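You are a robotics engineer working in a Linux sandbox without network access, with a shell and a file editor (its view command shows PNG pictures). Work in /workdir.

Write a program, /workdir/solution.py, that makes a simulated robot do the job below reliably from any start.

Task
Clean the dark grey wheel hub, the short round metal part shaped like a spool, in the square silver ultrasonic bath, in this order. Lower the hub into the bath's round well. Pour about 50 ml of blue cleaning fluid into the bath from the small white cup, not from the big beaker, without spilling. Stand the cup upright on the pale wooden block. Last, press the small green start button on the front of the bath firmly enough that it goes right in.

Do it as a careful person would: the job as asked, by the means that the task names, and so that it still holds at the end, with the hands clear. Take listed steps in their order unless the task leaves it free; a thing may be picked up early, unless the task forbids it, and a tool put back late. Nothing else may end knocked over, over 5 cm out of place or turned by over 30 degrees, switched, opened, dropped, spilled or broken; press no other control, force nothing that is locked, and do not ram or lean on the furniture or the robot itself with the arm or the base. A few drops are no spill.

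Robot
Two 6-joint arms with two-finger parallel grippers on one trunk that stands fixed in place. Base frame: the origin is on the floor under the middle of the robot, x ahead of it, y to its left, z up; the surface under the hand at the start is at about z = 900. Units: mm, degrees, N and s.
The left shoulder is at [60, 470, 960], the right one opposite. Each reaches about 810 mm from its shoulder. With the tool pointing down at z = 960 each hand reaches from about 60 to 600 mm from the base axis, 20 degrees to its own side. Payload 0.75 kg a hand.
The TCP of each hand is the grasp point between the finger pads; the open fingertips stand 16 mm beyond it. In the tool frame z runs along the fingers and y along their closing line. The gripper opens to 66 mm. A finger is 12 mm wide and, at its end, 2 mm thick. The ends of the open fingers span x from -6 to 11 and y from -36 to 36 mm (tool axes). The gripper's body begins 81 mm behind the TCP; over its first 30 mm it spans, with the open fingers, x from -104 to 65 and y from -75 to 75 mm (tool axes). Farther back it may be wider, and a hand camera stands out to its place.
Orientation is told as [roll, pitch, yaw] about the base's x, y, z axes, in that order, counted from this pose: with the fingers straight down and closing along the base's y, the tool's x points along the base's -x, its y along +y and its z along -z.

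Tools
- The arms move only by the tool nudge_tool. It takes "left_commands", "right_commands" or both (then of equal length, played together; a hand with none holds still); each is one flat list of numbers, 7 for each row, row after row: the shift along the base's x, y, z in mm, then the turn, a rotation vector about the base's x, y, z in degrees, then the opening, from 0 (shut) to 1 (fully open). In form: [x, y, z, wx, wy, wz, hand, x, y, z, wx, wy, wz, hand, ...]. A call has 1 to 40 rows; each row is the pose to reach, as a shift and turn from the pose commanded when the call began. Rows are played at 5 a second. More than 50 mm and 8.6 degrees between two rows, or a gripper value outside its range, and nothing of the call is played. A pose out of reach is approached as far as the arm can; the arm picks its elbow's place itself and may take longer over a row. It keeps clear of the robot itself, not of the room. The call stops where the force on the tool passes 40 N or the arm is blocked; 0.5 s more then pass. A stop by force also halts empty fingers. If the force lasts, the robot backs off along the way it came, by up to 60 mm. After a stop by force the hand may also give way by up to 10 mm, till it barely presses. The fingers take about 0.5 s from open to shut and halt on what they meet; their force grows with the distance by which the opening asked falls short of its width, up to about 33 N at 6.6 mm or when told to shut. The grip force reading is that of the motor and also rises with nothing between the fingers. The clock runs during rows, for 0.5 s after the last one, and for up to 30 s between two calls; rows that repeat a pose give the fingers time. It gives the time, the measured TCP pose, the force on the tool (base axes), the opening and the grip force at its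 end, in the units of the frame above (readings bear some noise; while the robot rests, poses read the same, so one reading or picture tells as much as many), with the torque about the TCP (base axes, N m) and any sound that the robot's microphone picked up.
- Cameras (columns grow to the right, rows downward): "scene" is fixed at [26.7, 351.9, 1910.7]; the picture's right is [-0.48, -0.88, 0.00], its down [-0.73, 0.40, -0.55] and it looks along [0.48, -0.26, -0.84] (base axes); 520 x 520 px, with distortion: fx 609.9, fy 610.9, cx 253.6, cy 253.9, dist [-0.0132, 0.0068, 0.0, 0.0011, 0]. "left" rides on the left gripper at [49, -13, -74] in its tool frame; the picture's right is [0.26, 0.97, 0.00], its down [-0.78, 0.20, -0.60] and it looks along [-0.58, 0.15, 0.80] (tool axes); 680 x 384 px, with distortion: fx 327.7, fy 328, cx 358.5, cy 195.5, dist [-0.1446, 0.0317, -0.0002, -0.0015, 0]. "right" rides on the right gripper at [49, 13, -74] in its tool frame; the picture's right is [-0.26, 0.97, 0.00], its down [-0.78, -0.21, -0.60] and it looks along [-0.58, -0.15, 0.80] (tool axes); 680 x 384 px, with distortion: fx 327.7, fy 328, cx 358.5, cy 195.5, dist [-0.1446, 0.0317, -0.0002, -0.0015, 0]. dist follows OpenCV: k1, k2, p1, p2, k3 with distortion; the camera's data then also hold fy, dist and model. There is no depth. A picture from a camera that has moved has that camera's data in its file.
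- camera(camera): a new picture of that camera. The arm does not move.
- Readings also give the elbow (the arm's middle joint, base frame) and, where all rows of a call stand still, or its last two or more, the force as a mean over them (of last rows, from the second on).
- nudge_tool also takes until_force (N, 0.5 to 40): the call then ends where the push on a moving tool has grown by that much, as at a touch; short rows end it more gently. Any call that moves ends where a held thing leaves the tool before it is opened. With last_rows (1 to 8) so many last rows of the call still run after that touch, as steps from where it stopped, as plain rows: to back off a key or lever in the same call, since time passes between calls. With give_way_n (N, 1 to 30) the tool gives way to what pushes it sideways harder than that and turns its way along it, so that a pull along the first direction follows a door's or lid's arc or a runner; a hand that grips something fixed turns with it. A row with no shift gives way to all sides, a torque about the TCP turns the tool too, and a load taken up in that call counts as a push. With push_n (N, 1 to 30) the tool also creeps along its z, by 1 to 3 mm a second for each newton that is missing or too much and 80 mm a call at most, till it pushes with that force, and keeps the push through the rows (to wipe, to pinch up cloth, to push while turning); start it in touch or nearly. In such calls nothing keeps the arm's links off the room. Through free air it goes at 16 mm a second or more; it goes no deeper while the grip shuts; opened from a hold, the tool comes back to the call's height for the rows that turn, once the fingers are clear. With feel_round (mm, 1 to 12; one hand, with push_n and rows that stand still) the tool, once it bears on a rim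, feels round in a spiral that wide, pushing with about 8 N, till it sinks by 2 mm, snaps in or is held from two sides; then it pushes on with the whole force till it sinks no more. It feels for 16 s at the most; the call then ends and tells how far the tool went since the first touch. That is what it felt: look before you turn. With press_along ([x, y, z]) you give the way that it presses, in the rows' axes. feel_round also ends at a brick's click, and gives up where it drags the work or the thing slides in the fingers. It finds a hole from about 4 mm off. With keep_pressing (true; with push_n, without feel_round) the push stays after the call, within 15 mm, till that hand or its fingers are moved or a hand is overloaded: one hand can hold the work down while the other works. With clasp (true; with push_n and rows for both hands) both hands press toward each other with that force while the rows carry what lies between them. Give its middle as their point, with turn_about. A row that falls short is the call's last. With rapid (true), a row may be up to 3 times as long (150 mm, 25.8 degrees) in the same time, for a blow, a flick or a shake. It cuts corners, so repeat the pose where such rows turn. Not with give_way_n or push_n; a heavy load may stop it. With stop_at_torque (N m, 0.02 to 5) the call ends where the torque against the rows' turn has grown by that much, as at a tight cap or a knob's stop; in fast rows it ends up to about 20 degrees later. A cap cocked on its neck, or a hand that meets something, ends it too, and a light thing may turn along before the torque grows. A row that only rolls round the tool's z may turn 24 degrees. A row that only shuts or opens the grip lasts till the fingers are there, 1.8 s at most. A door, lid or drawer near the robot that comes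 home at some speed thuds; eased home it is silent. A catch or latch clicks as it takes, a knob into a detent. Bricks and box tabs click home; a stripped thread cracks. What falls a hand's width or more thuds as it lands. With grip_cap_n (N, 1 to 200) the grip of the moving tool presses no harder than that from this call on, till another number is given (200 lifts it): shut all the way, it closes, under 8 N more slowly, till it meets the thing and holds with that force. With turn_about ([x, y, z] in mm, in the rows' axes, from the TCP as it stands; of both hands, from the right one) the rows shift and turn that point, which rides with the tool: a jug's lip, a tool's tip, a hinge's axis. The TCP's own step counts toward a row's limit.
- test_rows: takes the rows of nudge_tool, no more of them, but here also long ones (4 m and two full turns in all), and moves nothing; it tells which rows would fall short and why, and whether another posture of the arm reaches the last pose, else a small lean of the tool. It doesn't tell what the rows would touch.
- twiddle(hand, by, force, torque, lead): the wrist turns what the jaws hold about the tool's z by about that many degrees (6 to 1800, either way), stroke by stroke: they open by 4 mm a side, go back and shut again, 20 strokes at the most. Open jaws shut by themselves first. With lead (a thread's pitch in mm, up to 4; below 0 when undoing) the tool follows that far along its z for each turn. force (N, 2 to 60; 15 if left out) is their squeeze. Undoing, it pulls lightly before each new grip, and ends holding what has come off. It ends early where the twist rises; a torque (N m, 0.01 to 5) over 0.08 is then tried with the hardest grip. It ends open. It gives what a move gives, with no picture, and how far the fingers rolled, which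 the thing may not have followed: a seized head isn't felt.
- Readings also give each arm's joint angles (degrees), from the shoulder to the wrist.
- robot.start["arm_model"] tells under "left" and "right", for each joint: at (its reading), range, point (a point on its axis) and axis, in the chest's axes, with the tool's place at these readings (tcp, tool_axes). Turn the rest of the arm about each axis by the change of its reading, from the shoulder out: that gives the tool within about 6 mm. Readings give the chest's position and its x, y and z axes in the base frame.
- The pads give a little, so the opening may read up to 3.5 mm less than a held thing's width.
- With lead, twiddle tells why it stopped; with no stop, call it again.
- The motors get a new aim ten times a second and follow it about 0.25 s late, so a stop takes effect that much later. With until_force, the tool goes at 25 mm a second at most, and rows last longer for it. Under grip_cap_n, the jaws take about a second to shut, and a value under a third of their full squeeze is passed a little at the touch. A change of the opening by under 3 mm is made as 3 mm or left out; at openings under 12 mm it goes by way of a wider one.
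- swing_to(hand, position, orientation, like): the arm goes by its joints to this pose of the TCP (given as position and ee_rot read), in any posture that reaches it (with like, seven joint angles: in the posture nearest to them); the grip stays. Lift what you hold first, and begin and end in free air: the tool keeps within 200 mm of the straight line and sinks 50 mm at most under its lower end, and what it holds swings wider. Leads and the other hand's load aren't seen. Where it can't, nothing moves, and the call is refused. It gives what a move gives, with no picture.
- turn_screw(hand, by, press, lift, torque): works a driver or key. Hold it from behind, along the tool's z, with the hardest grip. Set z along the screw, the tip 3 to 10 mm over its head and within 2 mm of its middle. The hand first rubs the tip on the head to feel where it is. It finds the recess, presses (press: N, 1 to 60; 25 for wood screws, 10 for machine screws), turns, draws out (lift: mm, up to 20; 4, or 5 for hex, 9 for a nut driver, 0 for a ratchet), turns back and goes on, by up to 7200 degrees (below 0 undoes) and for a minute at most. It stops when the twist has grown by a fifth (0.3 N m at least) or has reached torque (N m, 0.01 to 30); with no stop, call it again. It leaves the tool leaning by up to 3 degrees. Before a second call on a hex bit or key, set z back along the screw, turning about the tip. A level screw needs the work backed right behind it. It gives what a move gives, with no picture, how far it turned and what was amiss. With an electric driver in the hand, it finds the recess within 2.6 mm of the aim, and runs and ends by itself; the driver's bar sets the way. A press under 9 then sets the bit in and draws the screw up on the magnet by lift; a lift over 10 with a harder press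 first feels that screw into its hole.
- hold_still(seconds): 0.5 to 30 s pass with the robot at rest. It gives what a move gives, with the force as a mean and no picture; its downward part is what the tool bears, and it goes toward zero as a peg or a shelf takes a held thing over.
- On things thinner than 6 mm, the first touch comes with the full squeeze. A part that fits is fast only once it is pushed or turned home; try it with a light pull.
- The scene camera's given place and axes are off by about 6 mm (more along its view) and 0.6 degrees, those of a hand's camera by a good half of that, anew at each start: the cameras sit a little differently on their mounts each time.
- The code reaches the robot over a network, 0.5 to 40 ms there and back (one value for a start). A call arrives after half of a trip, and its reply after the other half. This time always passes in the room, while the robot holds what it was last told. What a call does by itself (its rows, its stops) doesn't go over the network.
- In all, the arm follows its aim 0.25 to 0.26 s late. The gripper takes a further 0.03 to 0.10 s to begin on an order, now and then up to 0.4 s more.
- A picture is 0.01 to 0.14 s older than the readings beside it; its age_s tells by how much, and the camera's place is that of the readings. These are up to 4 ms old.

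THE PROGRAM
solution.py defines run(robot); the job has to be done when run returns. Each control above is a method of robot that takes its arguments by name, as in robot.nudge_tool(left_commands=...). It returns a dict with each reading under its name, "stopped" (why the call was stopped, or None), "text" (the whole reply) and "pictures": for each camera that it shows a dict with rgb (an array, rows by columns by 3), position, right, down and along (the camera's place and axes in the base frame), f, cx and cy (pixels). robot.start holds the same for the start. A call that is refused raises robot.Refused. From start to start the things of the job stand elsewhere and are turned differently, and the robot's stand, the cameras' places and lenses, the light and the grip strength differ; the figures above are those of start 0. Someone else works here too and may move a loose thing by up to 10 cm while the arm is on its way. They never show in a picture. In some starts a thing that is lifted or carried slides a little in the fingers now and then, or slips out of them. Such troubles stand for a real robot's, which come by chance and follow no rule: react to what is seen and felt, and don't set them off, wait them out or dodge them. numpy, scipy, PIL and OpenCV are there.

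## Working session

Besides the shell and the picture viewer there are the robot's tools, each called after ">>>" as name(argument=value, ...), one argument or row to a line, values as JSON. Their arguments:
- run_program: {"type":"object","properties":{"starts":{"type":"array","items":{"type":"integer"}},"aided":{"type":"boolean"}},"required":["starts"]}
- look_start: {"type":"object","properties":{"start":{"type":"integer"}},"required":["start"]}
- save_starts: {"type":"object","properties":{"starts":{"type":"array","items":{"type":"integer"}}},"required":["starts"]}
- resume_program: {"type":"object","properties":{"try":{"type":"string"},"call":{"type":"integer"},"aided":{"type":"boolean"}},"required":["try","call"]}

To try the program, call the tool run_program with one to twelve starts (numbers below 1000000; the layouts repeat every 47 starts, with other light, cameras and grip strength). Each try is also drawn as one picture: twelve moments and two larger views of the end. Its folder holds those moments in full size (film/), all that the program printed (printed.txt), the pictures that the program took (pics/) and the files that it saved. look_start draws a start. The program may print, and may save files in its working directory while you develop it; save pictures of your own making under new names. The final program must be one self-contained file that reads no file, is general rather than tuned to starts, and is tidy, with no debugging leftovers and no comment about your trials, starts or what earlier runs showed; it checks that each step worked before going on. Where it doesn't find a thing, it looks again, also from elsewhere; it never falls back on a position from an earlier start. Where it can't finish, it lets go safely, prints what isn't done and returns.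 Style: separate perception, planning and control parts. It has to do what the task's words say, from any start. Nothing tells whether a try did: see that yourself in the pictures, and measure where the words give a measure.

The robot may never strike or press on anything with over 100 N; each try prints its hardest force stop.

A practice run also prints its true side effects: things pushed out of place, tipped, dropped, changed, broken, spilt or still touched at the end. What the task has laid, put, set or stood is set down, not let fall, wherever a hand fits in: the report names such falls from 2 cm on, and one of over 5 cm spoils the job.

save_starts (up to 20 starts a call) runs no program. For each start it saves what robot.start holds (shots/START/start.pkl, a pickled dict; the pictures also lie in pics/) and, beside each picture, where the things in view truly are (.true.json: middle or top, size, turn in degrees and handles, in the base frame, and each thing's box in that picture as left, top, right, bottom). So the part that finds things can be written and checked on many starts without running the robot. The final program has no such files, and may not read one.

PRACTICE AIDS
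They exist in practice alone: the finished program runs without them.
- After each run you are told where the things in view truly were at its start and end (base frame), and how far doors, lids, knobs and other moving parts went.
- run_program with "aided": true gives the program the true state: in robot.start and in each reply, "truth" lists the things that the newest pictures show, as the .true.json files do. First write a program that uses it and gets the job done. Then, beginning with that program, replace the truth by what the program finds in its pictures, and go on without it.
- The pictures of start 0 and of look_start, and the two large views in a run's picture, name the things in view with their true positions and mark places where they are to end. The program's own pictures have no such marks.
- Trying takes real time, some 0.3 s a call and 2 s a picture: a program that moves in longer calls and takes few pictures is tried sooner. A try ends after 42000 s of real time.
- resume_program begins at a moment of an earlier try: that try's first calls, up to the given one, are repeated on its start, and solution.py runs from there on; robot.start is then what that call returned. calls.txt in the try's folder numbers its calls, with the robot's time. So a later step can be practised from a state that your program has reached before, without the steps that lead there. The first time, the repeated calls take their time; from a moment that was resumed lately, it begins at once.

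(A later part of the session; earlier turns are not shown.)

```bash
cd /workdir && cat src/e_job.py
```

```text
# ----------------------------------------------------------------------------
# Control: looking
# ----------------------------------------------------------------------------

LOOSE_AREA, BATH_AREA = ((170.0, -330.0), (660.0, 620.0)), ((450.0, -150.0), (830.0, 550.0))
WATCH_SPREAD = (50, 50, 3, 1, 1, 20)


def area_of(shape):
    return BATH_AREA if shape is BATH else LOOSE_AREA


class HandCamera:
    def __init__(self, robot, arm, things):
        self.robot, self.arm, self.things = robot, arm, things
        view = View(robot.start["pictures"][arm.side])
        self.mount = true_mount(view, arm.tool, arm.width) or arm.tool.inverse() @ view.pose

    def view(self, over_cup=False):
        """A new picture; the fingers are masked unless the cup's mouth lies in front of them."""
        reply, tool = self.robot.camera(camera=self.arm.side), self.arm.tool
        view = View(reply["pictures"][self.arm.side])
        view.pose = tool @ self.mount
        if not over_cup:
            hide_fingers(view, tool, self.arm.width)
        dev_pic(self.arm, self.arm.side, reply, view, "")  # DEV
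        return view


class Eyes(HandCamera):
    """The working hand's camera; each look at a standing thing also corrects the arm's readings."""

    def __init__(self, robot, arm, things):
        super().__init__(robot, arm, things)
        self.offsets = {}

    def look(self, shape, around=130.0, height=BENCH_Z):
        """Finds a standing thing near where it was last seen; tells whether it is there."""
        believed = self.things[shape].upright(shape.pivot)
        view = self.view(over_cup=shape is CUP and length(believed.at - self.arm.tool.at) < 70)
        sighting = locate(view, shape, self.things, believed.shifted(UP * (height - believed.at[2])), around, HAND_SPREAD)
        dev_fit(shape, sighting)  # DEV
        if sighting.support < SEEN or sighting.in_view < 0.25:
            return False
        if shape is CUP: print("  fluid", measure_fluid(view, sighting.pose))  # DEV
        calibration, seen = self.arm.calibration, self.arm.tool.inverse() @ sighting.pose
        noise = np.hypot([0.6, 0.6, 1.0 + length(seen.at) / 60], sighting.doubt[[4, 3, 2]])
        calibration.learn(self.arm.q, seen, height, noise)
        pose = self.arm.tool @ seen
        self.things[shape] = pose.upright(shape.pivot) if pose.lean > 2.0 else pose
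        self.offsets[shape] = calibration.offsets
        print("     offsets", calibration.offsets.round(1), "now", pose.at.round(1), round(pose.lean, 1), "doubt", sighting.doubt.round(1))  # DEV
        return True

    def recall(self, shape):
        """Goes back to the corrections that held where this thing was last looked at."""
        self.arm.calibration.offsets = self.offsets[shape]

    def held(self, shape, grip):
        """The tool in the frame of the thing that it holds, or None if that is unclear, and the picture."""
        view = self.view(over_cup=shape is CUP)
        sighting = locate_held(view, shape, self.arm.tool, grip)
        dev_fit(shape, sighting, "held")  # DEV
        return sighting.pose.inverse() @ self.arm.tool if sighting.support > SEEN else None, view


class Watch(HandCamera):
    """The idle hand's camera, which stands still and tells whether things have been moved."""

    def __init__(self, robot, arm, things):
        super().__init__(robot, arm, things)
        self.noted = {}

    def park(self):
        """Turns the camera to the bath and the block, and the bench round them."""
        kinematics, offsets = self.arm.kinematics, np.arange(-90, 91, 30)
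        groups = [self.things[shape].place(lattice(offsets, offsets, heights))
                  for shape, heights in ((BATH, (40, 140)), (BLOCK, (20, 100))) if shape in self.things]
        self.arm.swing(kinematics.inverse(plan_watch(kinematics, self.view(), self.mount, groups)))
        self.noted = {}

    def note(self, shape):
        """Keeps where this camera is as judged by a thing that the working hand has just looked at."""
        view, believed = self.view(), self.things[shape].upright(shape.pivot)
        yaws = [bearing_of(believed.axes[:, 0]) + turned for turned in (-5, 0, 5)]
        sighting = locate(view, shape, self.things, believed, 70.0, (50, 50, 20, 3, 3, 6), yaws)
        dev_fit(shape, sighting, "note")  # DEV
        self.noted.pop(shape, None)
        if sighting.support > SEEN:
            self.noted[shape] = believed @ sighting.pose.inverse() @ view.pose, sighting.support

    def view_by(self, shape, hidden):
        view = self.view()
        view.pose = self.noted[shape][0]
        for points in hidden:
            view.hide(points)
        dev_pose(view)  # DEV
        return view

    def moved(self, shape, hidden):
        """Tells whether a noted thing now stands elsewhere, and takes up its new place."""
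        if shape not in self.noted:
            return False
        view, believed, support = self.view_by(shape, hidden), self.things[shape].upright(shape.pivot), self.noted[shape][1]
        sighting = refine(view, shape, believed, WATCH_SPREAD, 4)
        dev_fit(shape, sighting, "check")  # DEV
        if sighting.support < 0.85 * support:
            found = search(view, shape, self.things, believed.at[:2] - 120, believed.at[:2] + 120, [BENCH_Z], WATCH_SPREAD)
            dev_fit(shape, found, "search")  # DEV
            if found.support > max(sighting.support + 0.1, SEEN) and found.in_view > 0.3:
                sighting = found
        if sighting.support < SEEN or length((sighting.pose.at - believed.at)[:2]) < 6:
            return False
        self.things[shape] = standing(*sighting.pose.at[:2], believed.at[2], bearing_of(sighting.pose.axes[:, 0]))
        return True

    def sees_cup_on_block(self):
        if BLOCK not in self.noted:
            return False
        sighting = refine(self.view_by(BLOCK, []), CUP, self.things[CUP].upright(), (15, 15, 3, 2, 2, 1), 8)
        dev_fit(CUP, sighting, "stands")  # DEV
        return sighting.support > SEEN and on_block(self.things[BLOCK], sighting.pose)


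def on_block(block, cup):
    x, y, z = block.upright(BLOCK.pivot).local(cup.at)
    return cup.lean < 8 and abs(z - BLOCK_HEIGHT) < 12 and np.all(np.abs([x, y]) < BLOCK_HALF - 12)


# ----------------------------------------------------------------------------
# Control: the steps of the job
# ----------------------------------------------------------------------------

DOSE, DOSE_SHORTFALL = 50.0, 12.0
POUR_RATE, POUR_MARGIN = 35.0, 16.0
BRISK = 3.0
HUB_FORCE, CUP_FORCE = 200.0, 16.0
FIRM_PINCH, LEAST_PINCH = 7.8, 6.0  # mm of the bearing between the fingers
DOWNWARD_VIEWS, ROLLED_VIEWS, WELL_VIEWS = (5, 15, -5, 25, 35), (45, 55, 65, 75, 35), (20, 25, 30)  # tilts of the hand


def required(plan, what):
    if plan is None:
        raise Setback("there is no way to " + what)
    return plan


class Job:
    def __init__(self, robot):
        self.robot, self.things = robot, {}
        self.arm = Arm(robot, "left")
        self.kinematics = self.arm.kinematics
        self.eyes, self.watch = Eyes(robot, self.arm, self.things), Watch(robot, Arm(robot, "right"), self.things)
        self.side = 1  # to which side of the arm's plane the hand swings when it holds the cup
        self.held = self.grip = self.grip_width = self.taken_from = None
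        self.full = self.volume = self.ending = None

    # Finding things

    def survey(self, shapes):
        """Finds things roughly with the scene camera, with the arm out of its sight lines."""
        aside = self.kinematics.swung(self.arm.home, 45.0)
        if self.things:
            self.arm.travel(aside, HUB_TRAVEL_Z)
        else:
            self.arm.swing(self.kinematics.inverse(aside))
        reply = self.robot.camera(camera="scene")
        view = View(reply["pictures"]["scene"])
        dev_pic(self.arm, "scene", reply, view, "")  # DEV
        for shape in shapes:
            sighting = search(view, shape, self.things, *area_of(shape), [BENCH_Z], SCENE_SPREAD)
            dev_fit(shape, sighting)  # DEV
            self.things.pop(shape, None)
            if sighting.support > SEEN:
                self.things[shape] = sighting.pose

    def turn_to(self, point, distance, tilts, side=0):
        """Brings the hand's camera to see a point; tells whether there is a way to."""
        pose = plan_view(self.kinematics, self.eyes.mount, self.things, point, distance, tilts, side)
        if pose:
            self.arm.travel(pose, TRAVEL_Z)
        return pose is not None

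    def sweep(self, shape):
        """Seeks a thing all over the bench with the hand's camera."""
        (low, high), sightings = np.array(area_of(shape)), []
        for share in (0.75, 0.5, 0.25):
            point = np.array([(low[0] + high[0]) / 2, low[1] + share * (high[1] - low[1]), BENCH_Z])
            if self.turn_to(point, 380, DOWNWARD_VIEWS):
                corners, heights = np.clip([point[:2] - 260, point[:2] + 260], low, high), BENCH_Z + np.array([0, -18, 18])
                sightings.append(search(self.eyes.view(), shape, self.things, *corners, heights, HAND_SPREAD))
                dev_fit(shape, sightings[-1], "sweep")  # DEV
        if sightings and best_seen(sightings).support > SEEN:
            self.things[shape] = best_seen(sightings).pose

    def visit(self, shape, distance, side=0, height=BENCH_Z):
        """Looks at a thing from close by; tells whether it is there."""
        point = self.things[shape].place(shape.pivot * 0.7)
        turned = side and self.turn_to(point, distance, ROLLED_VIEWS, side) or self.turn_to(point, distance, DOWNWARD_VIEWS)
        return turned and self.eyes.look(shape, height=height)

    def find(self, shape, distance, side=0):
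        """Visits a thing; if it is not where it was, seeks it from above and then all over the bench."""
        for seek in (None, lambda: self.survey([shape]), lambda: self.sweep(shape)):
            if seek:
                seek()
            if shape in self.things and self.visit(shape, distance, side):
                return
        raise Setback("the %s is nowhere to be seen" % shape.name)

    def confirm(self, shape):
        """Looks at the thing that the hand is closing in on; it must not have gone from its place."""
        former = self.things[shape]
        if not self.eyes.look(shape, around=20.0) or length((self.things[shape].at - former.at)[:2]) > 12:
            raise Setback("the %s is no longer where it was" % shape.name)

    def in_the_way(self):
        """What the working hand and its load hide from the watching camera."""
        tool = self.arm.tool
        return [hand_points(tool, self.arm.width), (tool @ self.grip.inverse()).place(CUP_BODY if self.held is CUP else HUB_BODY)]

    # Taking and letting go

    def take(self, shape, force, width):
        """Shuts the fingers on a thing and lifts it."""
        arm = self.arm
        arm.grip(force)
        print("width", arm.width, arm.reply["left_grasp_force"])  # DEV
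        if abs(arm.width - width) > 5:
            raise Setback("the fingers have missed the " + shape.name)
        self.held, self.taken_from = shape, (self.things[shape].at, bearing_of(arm.tool.axes[:, 2]))
        self.grip, self.grip_width = self.things.pop(shape).inverse() @ arm.tool, arm.width
        arm.move(arm.tool.shifted(30 * UP), pace=0.6)
        self.check_grip()

    def check_grip(self):
        """Sees how the held thing sits now; if the picture is unclear, the fingers must not have felt it slide."""
        if self.arm.width < 20:
            raise Setback("the %s has slipped out" % self.held.name)
        grip, view = self.eyes.held(self.held, self.grip)
        if grip:
            self.grip, self.grip_width = grip, self.arm.width
        elif abs(self.arm.width - self.grip_width) > 1.0:
            raise Setback("the %s has slid in the fingers" % self.held.name)
        print("     grip", self.grip.at.round(1), "tilt %.1f" % (180 - self.grip.lean), "width", self.arm.width, "t", self.arm.reply["t"], "pinch", pinched_height(self.grip))  # DEV
        return view

    def release(self, opening):
        """The motion that lets go of the thing where it stands."""
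        self.things[self.held], self.held = self.arm.tool @ self.grip.inverse(), None
        return Motion(self.arm).relax().fingers(opening, 1)

    def let_go(self):
        """Sets down what the hand still holds where it was taken from, and draws the hand back."""
        arm = self.arm
        if self.held and arm.width > 20:
            self.eyes.recall(self.held)
            spot, heading = self.taken_from
            for _ in range(2):
                arm.travel(turned_to(self.grip, heading).shifted(spot + 25 * UP), HUB_TRAVEL_Z, within=3.0)
                self.grip = self.eyes.held(self.held, self.grip)[0] or self.grip
            arm.lower(turned_to(self.grip, heading).shifted(spot))
            arm.perform(self.release(FULL_OPENING), free=False)
        self.held = None
        motion = Motion(arm).fingers(FULL_OPENING, 1)
        arm.perform(motion.through(withdrawn(self.kinematics, arm.tool)) if arm.tool.at[2] < TRAVEL_Z else motion)

    # The steps

    def look_round(self):
        self.survey([BATH, BEAKER, CUP, HUB, BLOCK])
        self.find(BATH, 400)
        if not self.succeeds(lambda: self.find(BEAKER, 280)):
            self.things.pop(BEAKER, None)
        self.watch.park()

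    def take_hub(self, tilt):
        arm, things = self.arm, self.things
        self.find(HUB, 220)
        if not (CUP in things and self.eyes.look(CUP)):
            self.find(CUP, 260)
            self.find(HUB, 220)
        grip = hub_grip(required(plan_hub_grip(self.kinematics, things, tilt), "reach the hub"), tilt)
        arm.move(backed(on(things[HUB], grip), 45, 15), within=3.0)
        self.confirm(HUB)
        arm.opening = HUB_OPENING
        arm.move(backed(on(things[HUB], grip), 0, 15), within=1.5)
        self.confirm(HUB)
        for _ in range(5):
            arm.move(backed(on(things[HUB], grip), 0, 7), within=1.3)
            arm.move(backed(on(things[HUB], grip), 0, -2.5), free=False)
            self.confirm(HUB)
            print("  off", (about_z(-bearing_of(grip.axes[:, 2])) @ (arm.tool.at - on(things[HUB], grip).at)).round(1), "pinch", pinched_height(things[HUB].inverse() @ arm.tool))  # DEV
            if pinched_height(things[HUB].inverse() @ arm.tool) > FIRM_PINCH:
                break
        self.take(HUB, HUB_FORCE, 2 * BEARING_RADIUS - 1)
        if pinched_height(self.grip) < LEAST_PINCH:
            raise Setback("the hub sits badly in the fingers")

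    def way_into_well(self, grip):
        return required(plan_well(self.kinematics, self.things[BATH], grip, self.side)[1], "reach into the well")

    def lower_hub(self):
        arm, things = self.arm, self.things
        if self.taken_from and self.sees_hub_in_well():
            return
        if CUP in things:
            self.side = (plan_cup_grip(self.kinematics, things) or (0, 1))[1]
        if not (self.turn_to(things[BATH].place([-50.0, 0.0, 90.0]), 260, WELL_VIEWS) and self.eyes.look(BATH)):
            self.find(BATH, 400)
        self.watch.note(BATH)
        self.take_hub(required(plan_hub_tilt(self.kinematics, things[BATH], self.side), "reach into the well"))
        self.eyes.recall(BATH)
        low_way = plan_low_carry(self.kinematics, things, arm.tool, self.grip) if {CUP, BEAKER} <= set(things) else []
        print("  low way", [p.at.round(0) for p in low_way])  # DEV
        if low_way:
            arm.move(*low_way)
            self.check_grip()
        for _ in range(3):
            arm.travel(self.way_into_well(self.grip)[0], HUB_TRAVEL_Z, pace=1.8)
            self.check_grip()
            if not self.watch.moved(BATH, self.in_the_way()):
                break
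        way = self.way_into_well(self.grip)
        arm.move(*way[:-1], pace=0.8, slack=20.0)
        if not arm.lower(way[-1]):
            arm.move(*way[-2::-1], pace=0.8, slack=20.0)
            raise Setback("the well's floor does not bear the hub")
        self.check_grip()
        arm.perform(self.release(HUB_OPENING + 4), free=False)
        arm.move(*way[-2:1:-1], way[0], pace=0.8, slack=20.0)
        arm.opening = FULL_OPENING
        if not self.sees_hub_in_well():
            raise Setback("the hub is not to be seen in the well")

    def sees_hub_in_well(self):
        floor = self.things[BATH].upright().shifted(WELL_FLOOR_Z * UP)
        if HUB not in self.things or length(self.things[HUB].at - floor.at) > WELL_FLOOR_RADIUS:
            self.things[HUB] = floor
        if any(self.visit(HUB, distance, side, floor.at[2]) for distance, side in ((240, self.side), (260, 0))):
            return length(self.things[HUB].at - floor.at) < WELL_FLOOR_RADIUS
        del self.things[HUB]
        return False

    def take_cup(self):
        arm, things = self.arm, self.things
        self.find(BLOCK, 220, self.side)
        self.watch.note(BLOCK)
        self.find(BATH, 260, self.side)
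        self.watch.note(BATH)
        self.find(CUP, 200, self.side)
        heading, self.side = required(plan_cup_grip(self.kinematics, things, (self.side, -self.side)), "reach the cup")
        grip = cup_grip(heading)
        required(plan_ending(self.kinematics, things, grip, self.side), "reach the block and the button")
        arm.travel(backed(on(things[CUP], grip), 20, 70), TRAVEL_Z, within=3.0)
        self.confirm(CUP)
        for back, up, within in ((50, 20, 2.0), (30, 0, 1.2), (0, 0, 1.2)):
            arm.move(backed(on(things[CUP], grip), back, up), within=within, pace=0.5)
            self.confirm(CUP)
            print("  off", (backed(on(things[CUP], grip), back, up).local(arm.tool.at)).round(1))  # DEV
        self.take(CUP, CUP_FORCE, 2 * CUP_FOOT_RADIUS + 2)

    def gauge(self):
        """Measures the fluid in the held cup."""
        view = self.check_grip()
        self.volume = required(measure_fluid(view, self.arm.tool @ self.grip.inverse()), "see the fluid")
        print("  fluid", round(self.volume, 1), "cup lean", round((self.arm.tool @ self.grip.inverse()).lean, 1), dev_true("cup", "tilt"))  # DEV

    def aim_pour(self):
        """Brings the cup over the well; gives the pour."""
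        arm, kinematics = self.arm, self.kinematics
        self.eyes.recall(BATH)
        for _ in range(3):
            first, last = tilt_keeping(self.volume), tilt_leaving((self.full or self.volume) - DOSE)
            tilts = [first - POUR_MARGIN, first - 3, (first + last) / 2, last + 1]
            pour = required(plan_pour(kinematics, self.things, self.grip, self.side, tilts), "pour into the well")
            arm.travel(before_pour(kinematics, pour), TRAVEL_Z, pace=0.9)
            self.gauge()
            slid = length(self.grip.at - pour.grip.at) + abs(self.grip.lean - pour.grip.lean)
            if not self.watch.moved(BATH, self.in_the_way()) and slid < 5:
                break
        self.plan_ending()
        return pour

    def plan_ending(self):
        """Plans beforehand what follows the pour, so that the filled bath is started without delay."""
        self.watch.moved(BLOCK, self.in_the_way())
        self.ending = required(plan_ending(self.kinematics, self.things, self.grip, self.side), "reach the block and the button")

    def stand_poses(self):
        return stand_poses(self.kinematics, self.grip, self.ending.spot, self.ending.heading)

    def tip(self, pour):
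        """Tips the cup till it keeps just what is to stay in it, rights it and carries it over the block."""
        arm = self.arm
        arm.move(replace(pour, grip=self.grip).tool(tilt_keeping(self.volume) - POUR_MARGIN), within=3.0, pace=0.5, slack=35.0)
        self.check_grip()
        print("  cup lean", round((self.arm.tool @ self.grip.inverse()).lean, 1), dev_true("cup", "tilt"))  # DEV
        if not self.stand_poses():
            self.plan_ending()
        pour, last = Pour(arm.tool, self.grip, self.side), tilt_leaving(self.full - DOSE)
        say("POUR t", arm.reply["t"], "V %.1f last %.1f" % (self.volume, last))  # DEV
        last = dev_last(tilt_keeping(self.volume) - POUR_MARGIN, last)  # DEV
        righted = self.kinematics.lifted(arm.tool, max(HUB_TRAVEL_Z - arm.tool.at[2], 0.0))
        motion = Motion(arm).relax().roll(pour.tool(last), POUR_RATE).hold(3).through(righted, pace=BRISK)
        self.eyes.recall(BLOCK)
        arm.move(*route(self.kinematics, motion.tool, self.stand_poses()[0], TRAVEL_Z), pace=BRISK, slack=TRAVEL_SLACK, after=motion)

    def pour(self):
        self.take_cup()
        self.gauge()
        dev_checkpoint(self, "pour")  # DEV
        pour = self.aim_pour()
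        self.full = self.full or self.volume
        for _ in range(3):
            self.tip(pour)
            self.gauge()
            say("LEFT %.1f poured %.1f" % (self.volume, self.full - self.volume), "t", self.arm.reply["t"])  # DEV
            if DEV_DRY: return  # DEV
            if self.full - self.volume > DOSE - DOSE_SHORTFALL or self.volume < 5:
                return
            self.eyes.recall(BATH)
            self.arm.travel(before_pour(self.kinematics, replace(pour, grip=self.grip)), TRAVEL_Z, pace=2.0)
            if self.watch.moved(BATH, self.in_the_way()):
                pour = self.aim_pour()
        raise Setback("too little has been poured")

    def stand_cup(self):
        arm, kinematics = self.arm, self.kinematics
        if not self.held:
            self.take_cup()
        for _ in range(4):
            poses = not self.watch.moved(BLOCK, self.in_the_way()) and self.stand_poses()
            if poses and length((arm.tool.at - poses[0].at)[:2]) < 25:
                break
            self.plan_ending()
            self.eyes.recall(BLOCK)
            arm.travel(self.stand_poses()[0], TRAVEL_Z)
            self.check_grip()
        else:
            raise Setback("the cup does not come over the block")
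        if not arm.lower(poses[1], pace=1.0):
            raise Setback("the block does not bear the cup")
        arm.move(withdrawn(kinematics, arm.tool), pace=1.5, slack=30.0, after=self.release(FULL_OPENING))
        self.eyes.recall(BATH)
        arm.travel(before_button(self.things[BATH].upright(), self.ending.press), TRAVEL_Z - 30, pace=BRISK)
        if not self.watch.sees_cup_on_block() and not (self.visit(CUP, 220, 0, BENCH_Z + BLOCK_HEIGHT)
                                                       and on_block(self.things[BLOCK], self.things[CUP])):
            raise Setback("the cup is not seen standing on the block")

    def press_button(self):
        arm, things, axes = self.arm, self.things, self.ending.press
        for _ in range(3):
            ready = before_button(things[BATH].upright(), axes)
            if length(arm.tool.at - ready.at) > 25:
                arm.travel(ready, TRAVEL_Z)
            if not self.eyes.look(BATH, around=20.0):
                self.find(BATH, 400)
                axes = required(plan_press(self.kinematics, things)[1], "reach the button")
            elif length(arm.tool.at - before_button(things[BATH], axes).at) < 30:
                break
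        else:
            raise Setback("the button is not to be seen")
        bath, arm.sounds = things[BATH], []
        motion = Motion(arm).fingers(0.0).through(press_pose(bath, axes, -14.0), pace=1.0)
        for depth in (7.0, 11.0, 15.0, 19.0):
            arm.perform(motion.through(press_pose(bath, axes, depth), pace=0.6), free=False, grip_cap_n=200.0)
            say("PRESS", depth, bath.local(arm.tool.at).round(1) - bath.local(press_pose(bath, axes).at).round(1), arm.sounds, arm.reply["left_force"], "t", arm.reply["t"])  # DEV
            motion = Motion(arm)
            if any("click" in sound for sound in arm.sounds):
                break
        arm.perform(motion.through(press_pose(bath, axes, depth + 2.5)).through(before_button(bath, axes), pace=1.5))
        if not any("click" in sound for sound in arm.sounds):
            raise Setback("the button has not clicked")

    def succeeds(self, action):
        try:
            action()
        except Setback as setback:
            print("Setback:", setback)
            say("SETBACK", self.arm.reply["t"], setback)  # DEV
            return False
        return True

    def attempt(self, step, tries):
        """Tries a step till it works; after a setback the hand lets go and draws back."""
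        for _ in range(tries):
            if self.succeeds(step):
                return True
            if not any(self.succeeds(self.let_go) for _ in range(3)):
                break
        return False


def run(robot):
    job = Job(robot)
    steps = [("find the bath", job.look_round, 2), ("lower the hub into the well", job.lower_hub, 5),
             ("pour the fluid", job.pour, 4), ("stand the cup on the block", job.stand_cup, 2),
             ("press the start button", job.press_button, 3)]
    for done, (_, step, tries) in enumerate(steps):
        if not job.attempt(step, tries):
            print("Not done:", "; ".join(name for name, _, _ in steps[done:]))
            say("NOT DONE", steps[done][0])  # DEV
            return
    print("The hub is in the bath, the fluid poured, the cup on the block and the bath started.")
    say("DONE t", job.arm.reply["t"])  # DEV
```

```bash
cd /workdir && grep -n "def tip" -A28 old/src8/e_job.py; cat dev/dbg.py; python3 dev/t_pour.py 0v 27v
```

```text
import sys,json,pickle,time,glob
sys.path.insert(0,'/workdir/dev')
from mont import mont
exec(''.join(open(f).read() for f in sorted(glob.glob('/workdir/src/*.py'))))
np.set_printoptions(linewidth=200,suppress=True)
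N={'hub':'wheel hub with a proud bearing','cup':'degreaser cup','beaker':'beaker of cleaning fluid','block':'pine offcut','bath':'ultrasonic bath'}
SH={s.name:s for s in (HUB,CUP,BEAKER,BLOCK,BATH)}
def draw(v,outline_of,pose,size=380,crop=True,gamma=1,im=None):
    o=outline_of(pose.local(v.pose.at)); px,n=trace(v,pose,o); off,st=nearest_edges(v,px,n,o[:,6].astype(int),2); ok=(abs(off)<1)&(st>FAINT_EDGE); sh=v.shows(px)
    if im is None: im=(255*(v.rgb[...,::-1]/255)**gamma).astype('uint8')
    if crop and sh.any():
        c=(px[sh].max(0)+px[sh].min(0))/2; h=(px[sh].max(0)-px[sh].min(0)).max()*.65; s=size/2/h; M=np.array([[s,0,size/2-s*c[0]],[0,s,size/2-s*c[1]]])
        im=cv2.warpAffine(im,M,(size,size),flags=cv2.INTER_CUBIC); px=px@M[:,:2].T+M[:,2]
    im=im.copy()
    for p,k,s in zip(px,ok,sh): cv2.circle(im,(int(p[0]*16),int(p[1]*16)),20,(255,128,0) if not s else (0,255,0) if k else (0,0,255),-1,cv2.LINE_AA,4)
    return im
def layout(i):
    s0=pickle.load(open(f'/workdir/shots/{i}/start.pkl','rb'))
    T={t['name']:t for c in('scene','left') for t in json.load(open(f'/workdir/shots/{i}/pics/000_{c}.true.json'))['things']}
    return s0,{sh:standing(*T[N[sh.name]]['centre'][:2],900,T[N[sh.name]]['yaw']+(90 if sh is BATH else 0)) for sh in (HUB,CUP,BEAKER,BLOCK,BATH)}
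def rundir(run): return run if '/' in str(run) else sorted(glob.glob('/workdir/runs/%03d_start%s'%(int(str(run).split('.')[0]),str(run).split('.')[1] if '.' in str(run) else '*')))[0]
def load(run): return pickle.load(open(rundir(run)+'/log.pkl','rb'))
def pics(run): return [e for e in load(run) if e['kind']=='pic']
def view_of(e):
    p=dict(e['pic']); p['rgb']=cv2.imdecode(p['rgb'],1); v=View(p); v.pose=Pose(*e['pose'])
    if e['camera']!='scene': hide_fingers(v,Pose(*e['tool']),e['width'])
    return v
def sheet(ims,cols,out='/workdir/viz/a.png',scale=1):
    h=max(i.shape[0] for i in ims); w=max(i.shape[1] for i in ims); rows=-(-len(ims)//cols); S=np.zeros((rows*h,cols*w,3),np.uint8)
    for k,i in enumerate(ims): S[k//cols*h:k//cols*h+i.shape[0],k%cols*w:k%cols*w+i.shape[1]]=i
    cv2.imwrite(out,cv2.resize(S,None,fx=scale,fy=scale,interpolation=cv2.INTER_AREA) if scale!=1 else S)
0 plan 1.0 0.3 rows 12 6 71 head 22 hand 65 cup 55 lean 35
     [ -20.    45.4   26.8   22.3   56.6 -122.6] [ 733.  292. 1107.] 62
     [ -20.    43.9   26.8   21.9   57.9 -134.7] [ 727.  295. 1120.] 54
     [ -20.    43.9   26.8   21.9   57.9 -134.7] [ 727.  295. 1120.] 54
     [ -20.    43.9   26.8   21.9   57.9 -134.7] [ 727.  295. 1120.] 54
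     [ -20.    42.7   28.2   21.8   58.3 -146.9] [ 722.  296. 1123.] 45
     [ -20.    41.5   26.4   21.4   60.1 -161.1] [ 715.  299. 1145.] 34
     [ -20.    40.1   26.8   21.1   61.5 -160.1] [ 708.  301. 1156.] 35
     [ -20.    40.1   26.8   21.1   61.5 -160.1] [ 708.  301. 1156.] 35
     [ -20.    40.1   26.8   21.1   61.5 -160.1] [ 708.  301. 1156.] 35
     [ -20.    41.    30.2   22.2   58.5 -161.7] [ 717.  299. 1128.] 35
     [ -20.    41.    30.2   22.2   58.5 -161.7] [ 717.  299. 1128.] 35
     [ -20.    41.    30.2   22.2   58.5 -161.7] [ 717.  299. 1128.] 35
     [ -20.    38.7   29.5   21.4   60.2 -160.7] [ 706.  302. 1154.] 35
     [ -20.    38.7   29.5   21.4   60.2 -160.7] [ 706.  302. 1154.] 35
     [ -20.    38.7   29.5   21.4   60.2 -160.7] [ 706.  302. 1154.] 35
     [ -20.    39.7   32.6   22.5   57.5 -162.2] [ 714.  300. 1128.] 35
     [ -20.    39.7   32.6   22.5   57.5 -162.2] [ 714.  300. 1128.] 35
     [ -20.    39.7   32.6   22.5   57.5 -162.2] [ 714.  300. 1128.] 35
     [ -20.    37.5   32.    21.7   59.1 -161.2] [ 705.  302. 1153.] 35
     [ -20.    37.5   32.    21.7   59.1 -161.2] [ 705.  302. 1153.] 35
     [ -20.    37.5   32.    21.7   59.1 -161.2] [ 705.  302. 1153.] 35
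     [ -20.1   38.4   34.8   22.7   56.6 -162.7] [ 712.  301. 1128.] 35
     [ -20.1   38.4   34.8   22.7   56.6 -162.7] [ 712.  301. 1128.] 35
     [ -20.1   38.4   34.8   22.7   56.6 -162.7] [ 712.  301. 1128.] 35
     [ -20.1   36.4   34.2   22.    58.1 -161.7] [ 703.  303. 1152.] 35
     [ -20.1   36.4   34.2   22.    58.1 -161.7] [ 703.  303. 1152.] 35
     [ -20.1   36.4   34.2   22.    58.1 -161.7] [ 703.  303. 1152.] 35
     [ -20.1   37.3   36.8   23.    55.8 -163.1] [ 709.  301. 1128.] 35
     [ -20.1   37.3   36.8   23.    55.8 -163.1] [ 709.  301. 1128.] 35
     [ -20.1   37.3   36.8   23.    55.8 -163.1] [ 709.  301. 1128.] 35
     [ -20.1   35.4   36.2   22.2   57.2 -162.2] [ 701.  303. 1151.] 35
     [ -20.1   35.4   36.2   22.2   57.2 -162.2] [ 701.  303. 1151.] 35
     [ -20.1   35.4   36.2   22.2   57.2 -162.2] [ 701.  303. 1151.] 35
     [ -20.1   36.3   38.7   23.2   55.  -163.5] [ 707.  302. 1128.] 35
     [ -20.1   36.3   38.7   23.2   55.  -163.5] [ 707.  302. 1128.] 35
     [ -20.1   36.3   38.7   23.2   55.  -163.5] [ 707.  302. 1128.] 35
     [ -20.1   34.4   38.    22.5   56.4 -162.6] [ 698.  304. 1151.] 35
     [ -20.1   34.4   38.    22.5   56.4 -162.6] [ 698.  304. 1151.] 35
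     [ -20.1   34.4   38.    22.5   56.4 -162.6] [ 698.  304. 1151.] 35
     [ -20.1   35.3   40.4   23.4   54.4 -163.9] [ 704.  302. 1128.] 35
     [ -20.1   35.3   40.4   23.4   54.4 -163.9] [ 704.  302. 1128.] 35
     [ -20.1   35.3   40.4   23.4   54.4 -163.9] [ 704.  302. 1128.] 35
     [ -20.3   32.6   39.7   22.5   56.5 -162.6] [ 691.  304. 1158.] 35
     [ -20.3   32.6   39.7   22.5   56.5 -162.6] [ 691.  304. 1158.] 35
     [ -20.3   32.6   39.7   22.5   56.5 -162.6] [ 691.  304. 1158.] 35
     [ -20.3   33.5   43.6   23.9   53.1 -164.6] [ 699.  302. 1128.] 35
     [ -20.3   33.5   43.6   23.9   53.1 -164.6] [ 699.  302. 1128.] 35
     [ -20.3   33.5   43.6   23.9   53.1 -164.6] [ 699.  302. 1128.] 35
     [ -20.3   30.9   42.9   22.9   55.1 -163.4] [ 687.  305. 1157.] 35
     [ -20.3   30.9   42.9   22.9   55.1 -163.4] [ 687.  305. 1157.] 35
     [ -20.3   30.9   42.9   22.9   55.1 -163.4] [ 687.  305. 1157.] 35
     [ -20.4   31.8   46.4   24.3   52.  -165.3] [ 694.  304. 1128.] 35
     [ -20.4   31.8   46.4   24.3   52.  -165.3] [ 694.  304. 1128.] 35
     [ -20.4   31.8   46.4   24.3   52.  -165.3] [ 694.  304. 1128.] 35
     [ -20.4   29.4   45.8   23.4   53.9 -164.1] [ 683.  307. 1156.] 35
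     [ -20.4   29.4   45.8   23.4   53.9 -164.1] [ 683.  307. 1156.] 35
     [ -20.4   29.4   45.8   23.4   53.9 -164.1] [ 683.  307. 1156.] 35
     [ -20.4   30.3   49.1   24.7   51.1 -165.9] [ 689.  305. 1128.] 35
     [ -20.4   30.3   49.1   24.7   51.1 -165.9] [ 689.  305. 1128.] 35
     [ -20.4   30.3   49.1   24.7   51.1 -165.9] [ 689.  305. 1128.] 35
     [ -20.5   27.9   48.5   23.8   52.8 -164.8] [ 679.  308. 1154.] 35
     [ -20.5   26.5   48.5   23.4   54.2 -164.1] [ 671.  310. 1167.] 35
     [ -20.5   26.5   48.5   23.4   54.2 -164.1] [ 671.  310. 1167.] 35
     [ -20.5   26.5   48.5   23.4   54.2 -164.1] [ 671.  310. 1167.] 35
     [ -20.5   27.4   51.3   24.6   51.7 -165.7] [ 677.  309. 1142.] 35
     [ -20.6   26.    54.7   25.6   49.1 -167.3] [ 675.  309. 1138.] 35
     [ -21.    20.5   63.4   27.    46.3 -169.5] [ 653.  313. 1138.] 35
     [ -25.    19.7   63.9   20.9   47.8 -166.5] [ 630.  262. 1133.] 31
     [ -30.    18.7   64.7   13.8   48.9 -163.3] [ 596.  202. 1129.] 26
     [ -35.6   17.5   66.1    5.6   50.  -159.6] [ 548.  139. 1124.] 20
     [ -41.3   16.3   67.9   -3.1   51.  -155.6] [ 491.   80. 1120.] 14
     [ -46.8   15.2   70.1  -11.6   51.9 -151.6] [ 428.   32. 1115.] 8
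     [ -51.6   14.3   72.4  -19.2   52.6 -147.8] [ 368.   -2. 1110.] 3
     [ -54.5   13.7   76.6  -24.7   50.2 -144. ] [ 331.  -20. 1095.] 0
     [ -54.5   15.8   83.5  -27.8   43.4 -139.5] [ 333.  -22. 1041.] 1
     [ -54.5   16.8   87.6  -30.6   38.9 -135.7] [ 332.  -21. 1012.] 1
     [ -54.5   17.9   90.3  -33.2   35.6 -132.4] [332. -21. 990.] 1
27 plan 1.1 0.3 rows 12 6 29 head 39 hand 65 cup 58 lean 35
     [-23.   45.6  26.5 -22.2  56.7 122.6] [ 674.  141. 1107.] 62
     [-23.   44.1  26.5 -21.9  58.  134.6] [ 667.  144. 1120.] 54
     [-23.   44.1  26.5 -21.9  58.  134.6] [ 667.  144. 1120.] 54
     [-23.   44.1  26.5 -21.9  58.  134.6] [ 667.  144. 1120.] 54
     [-23.   42.9  27.9 -21.8  58.4 146.8] [ 663.  145. 1123.] 45
     [-23.   41.8  26.1 -21.3  60.2 161.1] [ 657.  148. 1145.] 34
     [-22.9  40.3  26.5 -21.1  61.5 160. ] [ 650.  152. 1155.] 35
     [-22.8  37.2  26.5 -20.5  64.5 158.8] [ 634.  160. 1183.] 35
     [-22.8  34.   26.5 -20.   67.5 157.6] [ 616.  168. 1210.] 35
     [-22.8  32.5  26.5 -19.9  68.9 157.1] [ 608.  171. 1222.] 35
     [-22.8  32.5  26.5 -19.9  68.9 157.1] [ 608.  171. 1222.] 35
     [-22.8  32.5  26.5 -19.9  68.9 157.1] [ 608.  171. 1222.] 35
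     [-22.7  33.5  29.7 -20.7  66.  158.5] [ 618.  166. 1197.] 35
     [-22.7  33.5  35.4 -21.8  60.7 160.8] [ 630.  161. 1170.] 35
     [-22.7  33.5  41.2 -23.2  55.4 163.4] [ 638.  158. 1141.] 35
     [-22.6  33.5  43.8 -23.9  53.  164.7] [ 641.  157. 1128.] 35
     [-22.6  33.5  43.8 -23.9  53.  164.7] [ 641.  157. 1128.] 35
     [-22.6  33.5  43.8 -23.9  53.  164.7] [ 641.  157. 1128.] 35
     [-22.6  31.   43.1 -23.   54.9 163.5] [ 631.  163. 1156.] 35
     [-22.6  27.8  43.1 -22.2  57.8 162.1] [ 615.  170. 1182.] 35
     [-22.5  26.3  43.1 -21.9  59.3 161.4] [ 607.  174. 1195.] 35
     [-22.5  26.3  43.1 -21.9  59.3 161.4] [ 607.  174. 1195.] 35
     [-22.5  26.3  43.1 -21.9  59.3 161.4] [ 607.  174. 1195.] 35
     [-22.5  27.2  46.  -22.9  56.8 162.9] [ 614.  170. 1171.] 35
     [-22.5  27.2  49.  -23.8  54.  164.4] [ 618.  169. 1156.] 35
     [-22.4  27.2  53.4 -25.2  50.  166.7] [ 622.  167. 1133.] 35
     [-23.5  20.5  63.3 -25.9  46.6 169. ] [ 594.  169. 1137.] 34
     [-32.3  19.9  62.  -15.4  49.  163.9] [ 550.  113. 1138.] 27
     [-42.5  19.3  63.4  -4.5  50.9 159. ] [ 493.   58. 1124.] 19
     [-53.   18.7  64.6   6.5  52.6 154.2] [ 429.   10. 1118.] 12
     [-62.7  18.2  66.4  16.4  53.8 149.7] [ 367.  -25. 1112.] 5
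     [-69.3  17.7  70.2  23.7  52.3 145.6] [ 323.  -46. 1099.] 0
     [-69.3  19.5  77.9  26.7  44.9 141. ] [ 323.  -48. 1041.] 1
     [-69.3  20.4  82.3  29.3  40.2 137.4] [ 323.  -48. 1012.] 1
     [-69.3  21.4  85.   31.7  37.  134.4] [323. -47. 990.] 1
```

```bash
cd /workdir && grep -n "POUR_RATE" -B8 -A8 old/src8/e_job.py | sed -n 18,60p; grep -n "POUR_LAG\|LAG" old/src8/*.py; cat src/a_head.py
```

```text
--
400-        for _ in range(3):
401-            pour = self.aim_pour(DOSE - (self.full - self.volume if self.full else 0.0))
402-            self.full = self.full or self.volume
403-            last = tilt_keeping(self.full - DOSE - POUR_LAG)
404-            over = required(self.stand_poses(), "reach the block")[0]
405-            say("POUR t", arm.reply["t"], "V %.1f last %.1f" % (self.volume, last))  # DEV
406-            last = dev_last(tilt_keeping(self.volume) - POUR_MARGIN, last)  # DEV
407-            way = route(kinematics, arm.tool, over, TRAVEL_Z)
408:            motion = Motion(arm).relax().roll(pour.tool(last), POUR_RATE).hold(3).through(way[0], pace=BRISK, slack=TRAVEL_SLACK)
409-            self.eyes.recall(BLOCK)
410-            arm.move(*way[1:], pace=BRISK, slack=TRAVEL_SLACK, after=motion)
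411-            self.gauge()
412-            say("LEFT %.1f poured %.1f" % (self.volume, self.full - self.volume), "t", arm.reply["t"])  # DEV
413-            if DEV_DRY: return  # DEV
414-            if self.full - self.volume > DOSE - DOSE_SHORTFALL or self.volume < 5:
415-                return
416-        raise Setback("too little has been poured")
old/src8/e_job.py:131:POUR_LAG = 5.5  # ml that a brisk pour leaves in the cup beyond what it keeps at rest
old/src8/e_job.py:373:            first, last = tilt_keeping(self.volume), tilt_keeping(self.volume - dose - POUR_LAG)
old/src8/e_job.py:403:            last = tilt_keeping(self.full - DOSE - POUR_LAG)
"""Cleans the wheel hub in the ultrasonic bath.

The hub is lowered into the well, 50 ml are poured in from the cup, the cup is
stood on the wooden block and the start button is pressed.

Parts: geometry, perception (outline models fitted to pictures), planning
(kinematics, clearance, choice of hand poses), control (arm motion, the steps).
Units are mm, degrees, N, s and ml; everything is in the robot's base frame.
"""
import itertools
import math
from dataclasses import dataclass, replace

import cv2
import numpy as np
from scipy.ndimage import map_coordinates
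from scipy.spatial.transform import Rotation

# ----------------------------------------------------------------------------
# Geometry
# ----------------------------------------------------------------------------

BENCH_Z = 900.0
UP = np.array([0.0, 0.0, 1.0])
TOOL_DOWN = np.diag([-1.0, 1.0, -1.0])

HUB_RADIUS, HUB_SHOULDER_Z, HUB_TOP_Z, BEARING_RADIUS = 34.0, 45.0, 55.0, 16.0
CUP_FOOT_RADIUS, CUP_RIM_RADIUS, CUP_HEIGHT = 28.2, 34.0, 70.0
CUP_WALL, CUP_FLOOR = 1.5, 2.0
BEAKER_FOOT_RADIUS, BEAKER_RIM_RADIUS, BEAKER_HEIGHT = 43.0, 48.0, 130.0
BLOCK_HALF, BLOCK_HEIGHT = np.array([70.0, 45.0]), 34.0
BATH_HALF, BATH_TOP_Z, BATH_HEIGHT, PANEL_X = 100.0, 138.3, 142.0, -105.0
WELL_RADIUS, WELL_FLOOR_RADIUS, WELL_FLOOR_Z = 87.7, 82.0, 74.3
BUTTON, BUTTON_RADIUS = np.array([-113.0, -65.0, 35.0]), 9.8
DISPLAY_Y, DISPLAY_Z = (-4.4, 65.8), (22.5, 50.7)


def lattice(xs, ys, zs):
    return np.array([(x, y, z) for x in xs for y in ys for z in zs], float)


def turn(vector):
    """The rotation matrix of a rotation vector in degrees."""
    return Rotation.from_rotvec(np.asarray(vector, float), degrees=True).as_matrix()


def turn_vector(matrix):
    return Rotation.from_matrix(matrix).as_rotvec(degrees=True)


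def about_y(angle):
    c, s = math.cos(math.radians(angle)), math.sin(math.radians(angle))
    return np.array([[c, 0.0, s], [0.0, 1.0, 0.0], [-s, 0.0, c]])


def about_z(angle):
    c, s = math.cos(math.radians(angle)), math.sin(math.radians(angle))
    return np.array([[c, -s, 0.0], [s, c, 0.0], [0.0, 0.0, 1.0]])


def bearing_of(vector):
    """The angle of a vector's horizontal part against the base's x."""
    return math.degrees(math.atan2(vector[1], vector[0]))


def length(vector):
    return float(np.linalg.norm(vector))


def unit(vectors):
    vectors = np.asarray(vectors, float)
    return vectors / np.maximum(np.linalg.norm(vectors, axis=-1, keepdims=True), 1e-9)


def turn_between(start, end):
    """The least rotation that takes one direction to another."""
    axis = np.cross(start, end)
    return turn(unit(axis) * math.degrees(math.atan2(length(axis), np.dot(start, end))))


@dataclass(frozen=True, eq=False)
class Pose:
    at: np.ndarray
    axes: np.ndarray

    def __matmul__(self, other):
        return Pose(self.place(other.at), self.axes @ other.axes)

    def inverse(self):
        return Pose(-self.axes.T @ self.at, self.axes.T)

    def place(self, points):
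        """Points of this pose's own frame in the outer frame."""
        return np.asarray(points, float) @ self.axes.T + self.at

    def local(self, points):
        return (np.asarray(points, float) - self.at) @ self.axes

    def shifted(self, shift):
        return Pose(self.at + shift, self.axes)

    def nudged(self, six, pivot):
        """Shifted by six[:3] and turned by six[3:] about a point of its own frame."""
        axes = turn(six[3:]) @ self.axes
        return Pose(self.place(pivot) + six[:3] - axes @ pivot, axes)

    def upright(self, pivot=(0.0, 0.0, 0.0)):
        """The same pose with its lean taken out, about a point of its own frame."""
        axes = turn_between(self.axes[:, 2], UP) @ self.axes
        return Pose(self.place(pivot) - axes @ pivot, axes)

    @property
    def lean(self):
        return math.degrees(math.acos(np.clip(self.axes[2, 2], -1, 1)))


def standing(x, y, z=BENCH_Z, yaw=0.0):
    return Pose(np.array([x, y, z], float), about_z(yaw))
```

```bash
cd /workdir && grep -h "POUR t\|LEFT" runs/02[34]_*/out.txt | paste - - | head -30; cat dev/devlib.py; cat dev/dry.py
```

```text
POUR t 115.5 V 92.0 last 63.4	LEFT 39.8 poured 52.2 t 126.2
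POUR t 103.1 V 97.0 last 61.6	LEFT 52.0 poured 44.9 t 111.0
POUR t 120.8 V 71.8 last 72.4	LEFT 18.0 poured 53.8 t 127.0
POUR t 124.5 V 95.0 last 62.3	LEFT 44.3 poured 50.7 t 130.1
POUR t 119.1 V 82.7 last 67.2	LEFT 26.6 poured 56.1 t 125.0
POUR t 90.4 V 74.6 last 71.0	LEFT 17.3 poured 57.3 t 97.0
POUR t 113.3 V 70.2 last 73.3	LEFT 22.1 poured 48.1 t 131.4
POUR t 106.2 V 94.6 last 62.5	LEFT 46.8 poured 47.8 t 112.3
POUR t 111.0 V 97.9 last 61.2	LEFT 68.1 poured 29.7 t 120.6
POUR t 142.4 V 70.1 last 61.2	LEFT 48.4 poured 49.5 t 150.4
POUR t 109.8 V 74.3 last 71.2	LEFT 28.3 poured 46.0 t 115.4
POUR t 106.2 V 95.9 last 62.0	LEFT 46.3 poured 49.7 t 113.8
POUR t 91.2 V 88.2 last 64.9	LEFT 39.9 poured 48.3 t 96.8
POUR t 112.0 V 70.2 last 73.3	LEFT 14.3 poured 55.9 t 118.0
POUR t 180.2 V 71.8 last 72.4	LEFT 16.9 poured 54.9 t 187.8
POUR t 158.2 V 73.3 last 71.6	LEFT 22.1 poured 51.2 t 166.6
POUR t 112.5 V 71.5 last 72.6	LEFT 16.4 poured 55.1 t 118.1
POUR t 111.4 V 69.8 last 73.5	LEFT 12.1 poured 57.6 t 122.2
POUR t 103.9 V 75.9 last 70.4	LEFT 25.6 poured 50.3 t 111.3
POUR t 100.9 V 81.5 last 67.8	LEFT 30.7 poured 50.7 t 106.5
POUR t 105.8 V 81.7 last 67.7	LEFT 31.9 poured 49.8 t 114.0
import pickle
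np.set_printoptions(linewidth=220, suppress=True)
DEVLOG = []
NAMES={'hub':'wheel hub with a proud bearing','cup':'degreaser cup','beaker':'beaker of cleaning fluid','block':'pine offcut','bath':'ultrasonic bath'}
def dev_move(arm, part):
    r = arm.reply
    DEVLOG.append(dict(kind='move', side=arm.side, cmd=np.array(part), q=arm.q, sag=arm.sag.copy(), friction=arm.friction.copy(), offsets=arm.calibration.offsets.copy(), opening=arm.opening,
                       reply={k: v for k, v in r.items() if k not in ('pictures', 'text', 'truth', 'arm_model')}))
    odd = {k: v for k, v in r.items() if 'reach' in k or 'sound' in k or (k == 'stopped' and v)}
    if odd: print('  !!', r['t'], odd)
def dev_err(arm, goal, n):
    t = arm.tool
    DEVLOG.append(dict(kind='err', n=n, dp=t.at - goal.at, dr=turn_vector(t.axes @ goal.axes.T), at=goal.at))
    if DEV_VERBOSE: print('   mv%d' % n, goal.at.round(0), 'err', (t.at - goal.at).round(1), turn_vector(t.axes @ goal.axes.T).round(1), 'lead', (arm.command - arm.q).round(1), 'F', arm.reply.get(arm.side + '_mean force'), 'w', arm.width)
def dev_pic(arm, camera, reply, view, tag):
    pic = dict(reply['pictures'][camera]); pic['rgb'] = cv2.imencode('.png', np.asarray(pic['rgb'], np.uint8))[1]
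    DEVLOG.append(dict(kind='pic', camera=camera, pic=pic, q=arm.q, offsets=arm.calibration.offsets.copy(), width=arm.width, t=arm.reply['t'], tag=tag,
                       pose=(view.pose.at, view.pose.axes), tool=(arm.tool.at, arm.tool.axes), truth=reply.get('truth'), fits=[]))
def dev_fit(shape, sighting, note=''):
    pics = [e for e in DEVLOG if e['kind'] == 'pic']; e = pics[-1]
    e['fits'].append((shape.name, sighting.pose.at, sighting.pose.axes, sighting.support, sighting.in_view, note))
    T = {t['name']: t for t in e['truth'] or []}; t = T.get(NAMES[shape.name]); err = ''
    if t: err = 'true %s err %s' % (t['centre'], (sighting.pose.at - [*t['centre'][:2], t['foot_top_z'][0]]).round(0))
    print(' p%d %s %s %s at %s lean %.1f sup %.2f view %.2f %s' % (len(pics) - 1, e['camera'], shape.name, note, sighting.pose.at.round(1), sighting.pose.lean, sighting.support, sighting.in_view, err))
def dev_dump():
    pickle.dump(DEVLOG, open('log.pkl', 'wb'))
DEV_VERBOSE = False
class Counted:
    def __init__(s, robot): s._r = robot; s.calls = 0
    def __getattr__(s, name):
        a = getattr(s._r, name)
        if name in ('start', 'Refused'): return a
        def call(*x, **k):
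            s.calls += 1
            return a(*x, **k)
        return call
def dev_plain(v):
    if isinstance(v, Pose): return ('__pose', v.at, v.axes)
    return v
def dev_checkpoint(job, name):
    def arm(a): return dict(vars={k: v for k, v in vars(a).items() if k not in ('robot', 'kinematics', 'calibration', 'reply')}, kin=vars(a.kinematics), cal={k: v for k, v in vars(a.calibration).items() if k != 'kinematics'}, reply={k: v for k, v in a.reply.items() if k not in ('pictures', 'truth')})
    def plain(d): return {k: dev_plain(v) for k, v in d.items() if isinstance(v, (Pose, int, float, bool, str, np.ndarray, np.generic, type(None)))}
    state = dict(arm=arm(job.arm), other=arm(job.other), eyes=plain(vars(job.eyes)), job=plain(vars(job)), things={s.name: dev_plain(p) for s, p in job.things.items()}, calls=job.arm.robot.calls)
    pickle.dump(state, open('ckpt_%s.pkl' % name, 'wb')); print('CHECKPOINT', name, 'call', job.arm.robot.calls, 't', job.arm.reply['t'])
def dev_restore(robot, blob):
    import base64
    st = pickle.loads(base64.b64decode(blob))
    def un(v): return Pose(v[1], v[2]) if isinstance(v, tuple) and v and v[0] == '__pose' else v
    def make(cls, d):
        o = cls.__new__(cls); vars(o).update({k: un(v) for k, v in d.items()}); return o
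    def arm(d):
        k = make(Kinematics, d['kin']); return make(Arm, dict(d['vars'], robot=robot, kinematics=k, calibration=make(Calibration, dict(d['cal'], kinematics=k)), reply=d['reply']))
    a = arm(st['arm']); shapes = {s.name: s for s in (HUB, CUP, BEAKER, BLOCK, BATH)}; things = {shapes[n]: un(p) for n, p in st['things'].items()}
    eyes = make(Eyes, dict(st['eyes'], robot=robot, arm=a, things=things)); robot.calls = st['calls']
    return make(Job, dict(st['job'], arm=a, other=arm(st['other']), kinematics=a.kinematics, eyes=eyes, things=things))
import builtins
DEV_OUT = open('out.txt', 'w')
def say(*a):
    builtins.print(*a); builtins.print(*a, file=DEV_OUT, flush=True)
def print(*a):
    builtins.print(*a, file=DEV_OUT, flush=True)
DEV_DRY = False
def dev_last(start, last): return start + 3 if DEV_DRY else last
def dev_pose(view): [e for e in DEVLOG if e['kind'] == 'pic'][-1]['pose'] = (view.pose.at, view.pose.axes)
def dev_checkpoint(job, name): print('CHECKPOINT', name, 'call', job.robot.calls, 't', job.arm.reply['t'])
def dev_true(name, key):
    e = [e for e in DEVLOG if e['kind'] == 'pic'][-1]
    return 'true', {t['name']: t for t in e['truth'] or []}.get(NAMES[name], {}).get(key)
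DEV_DRY = True
```

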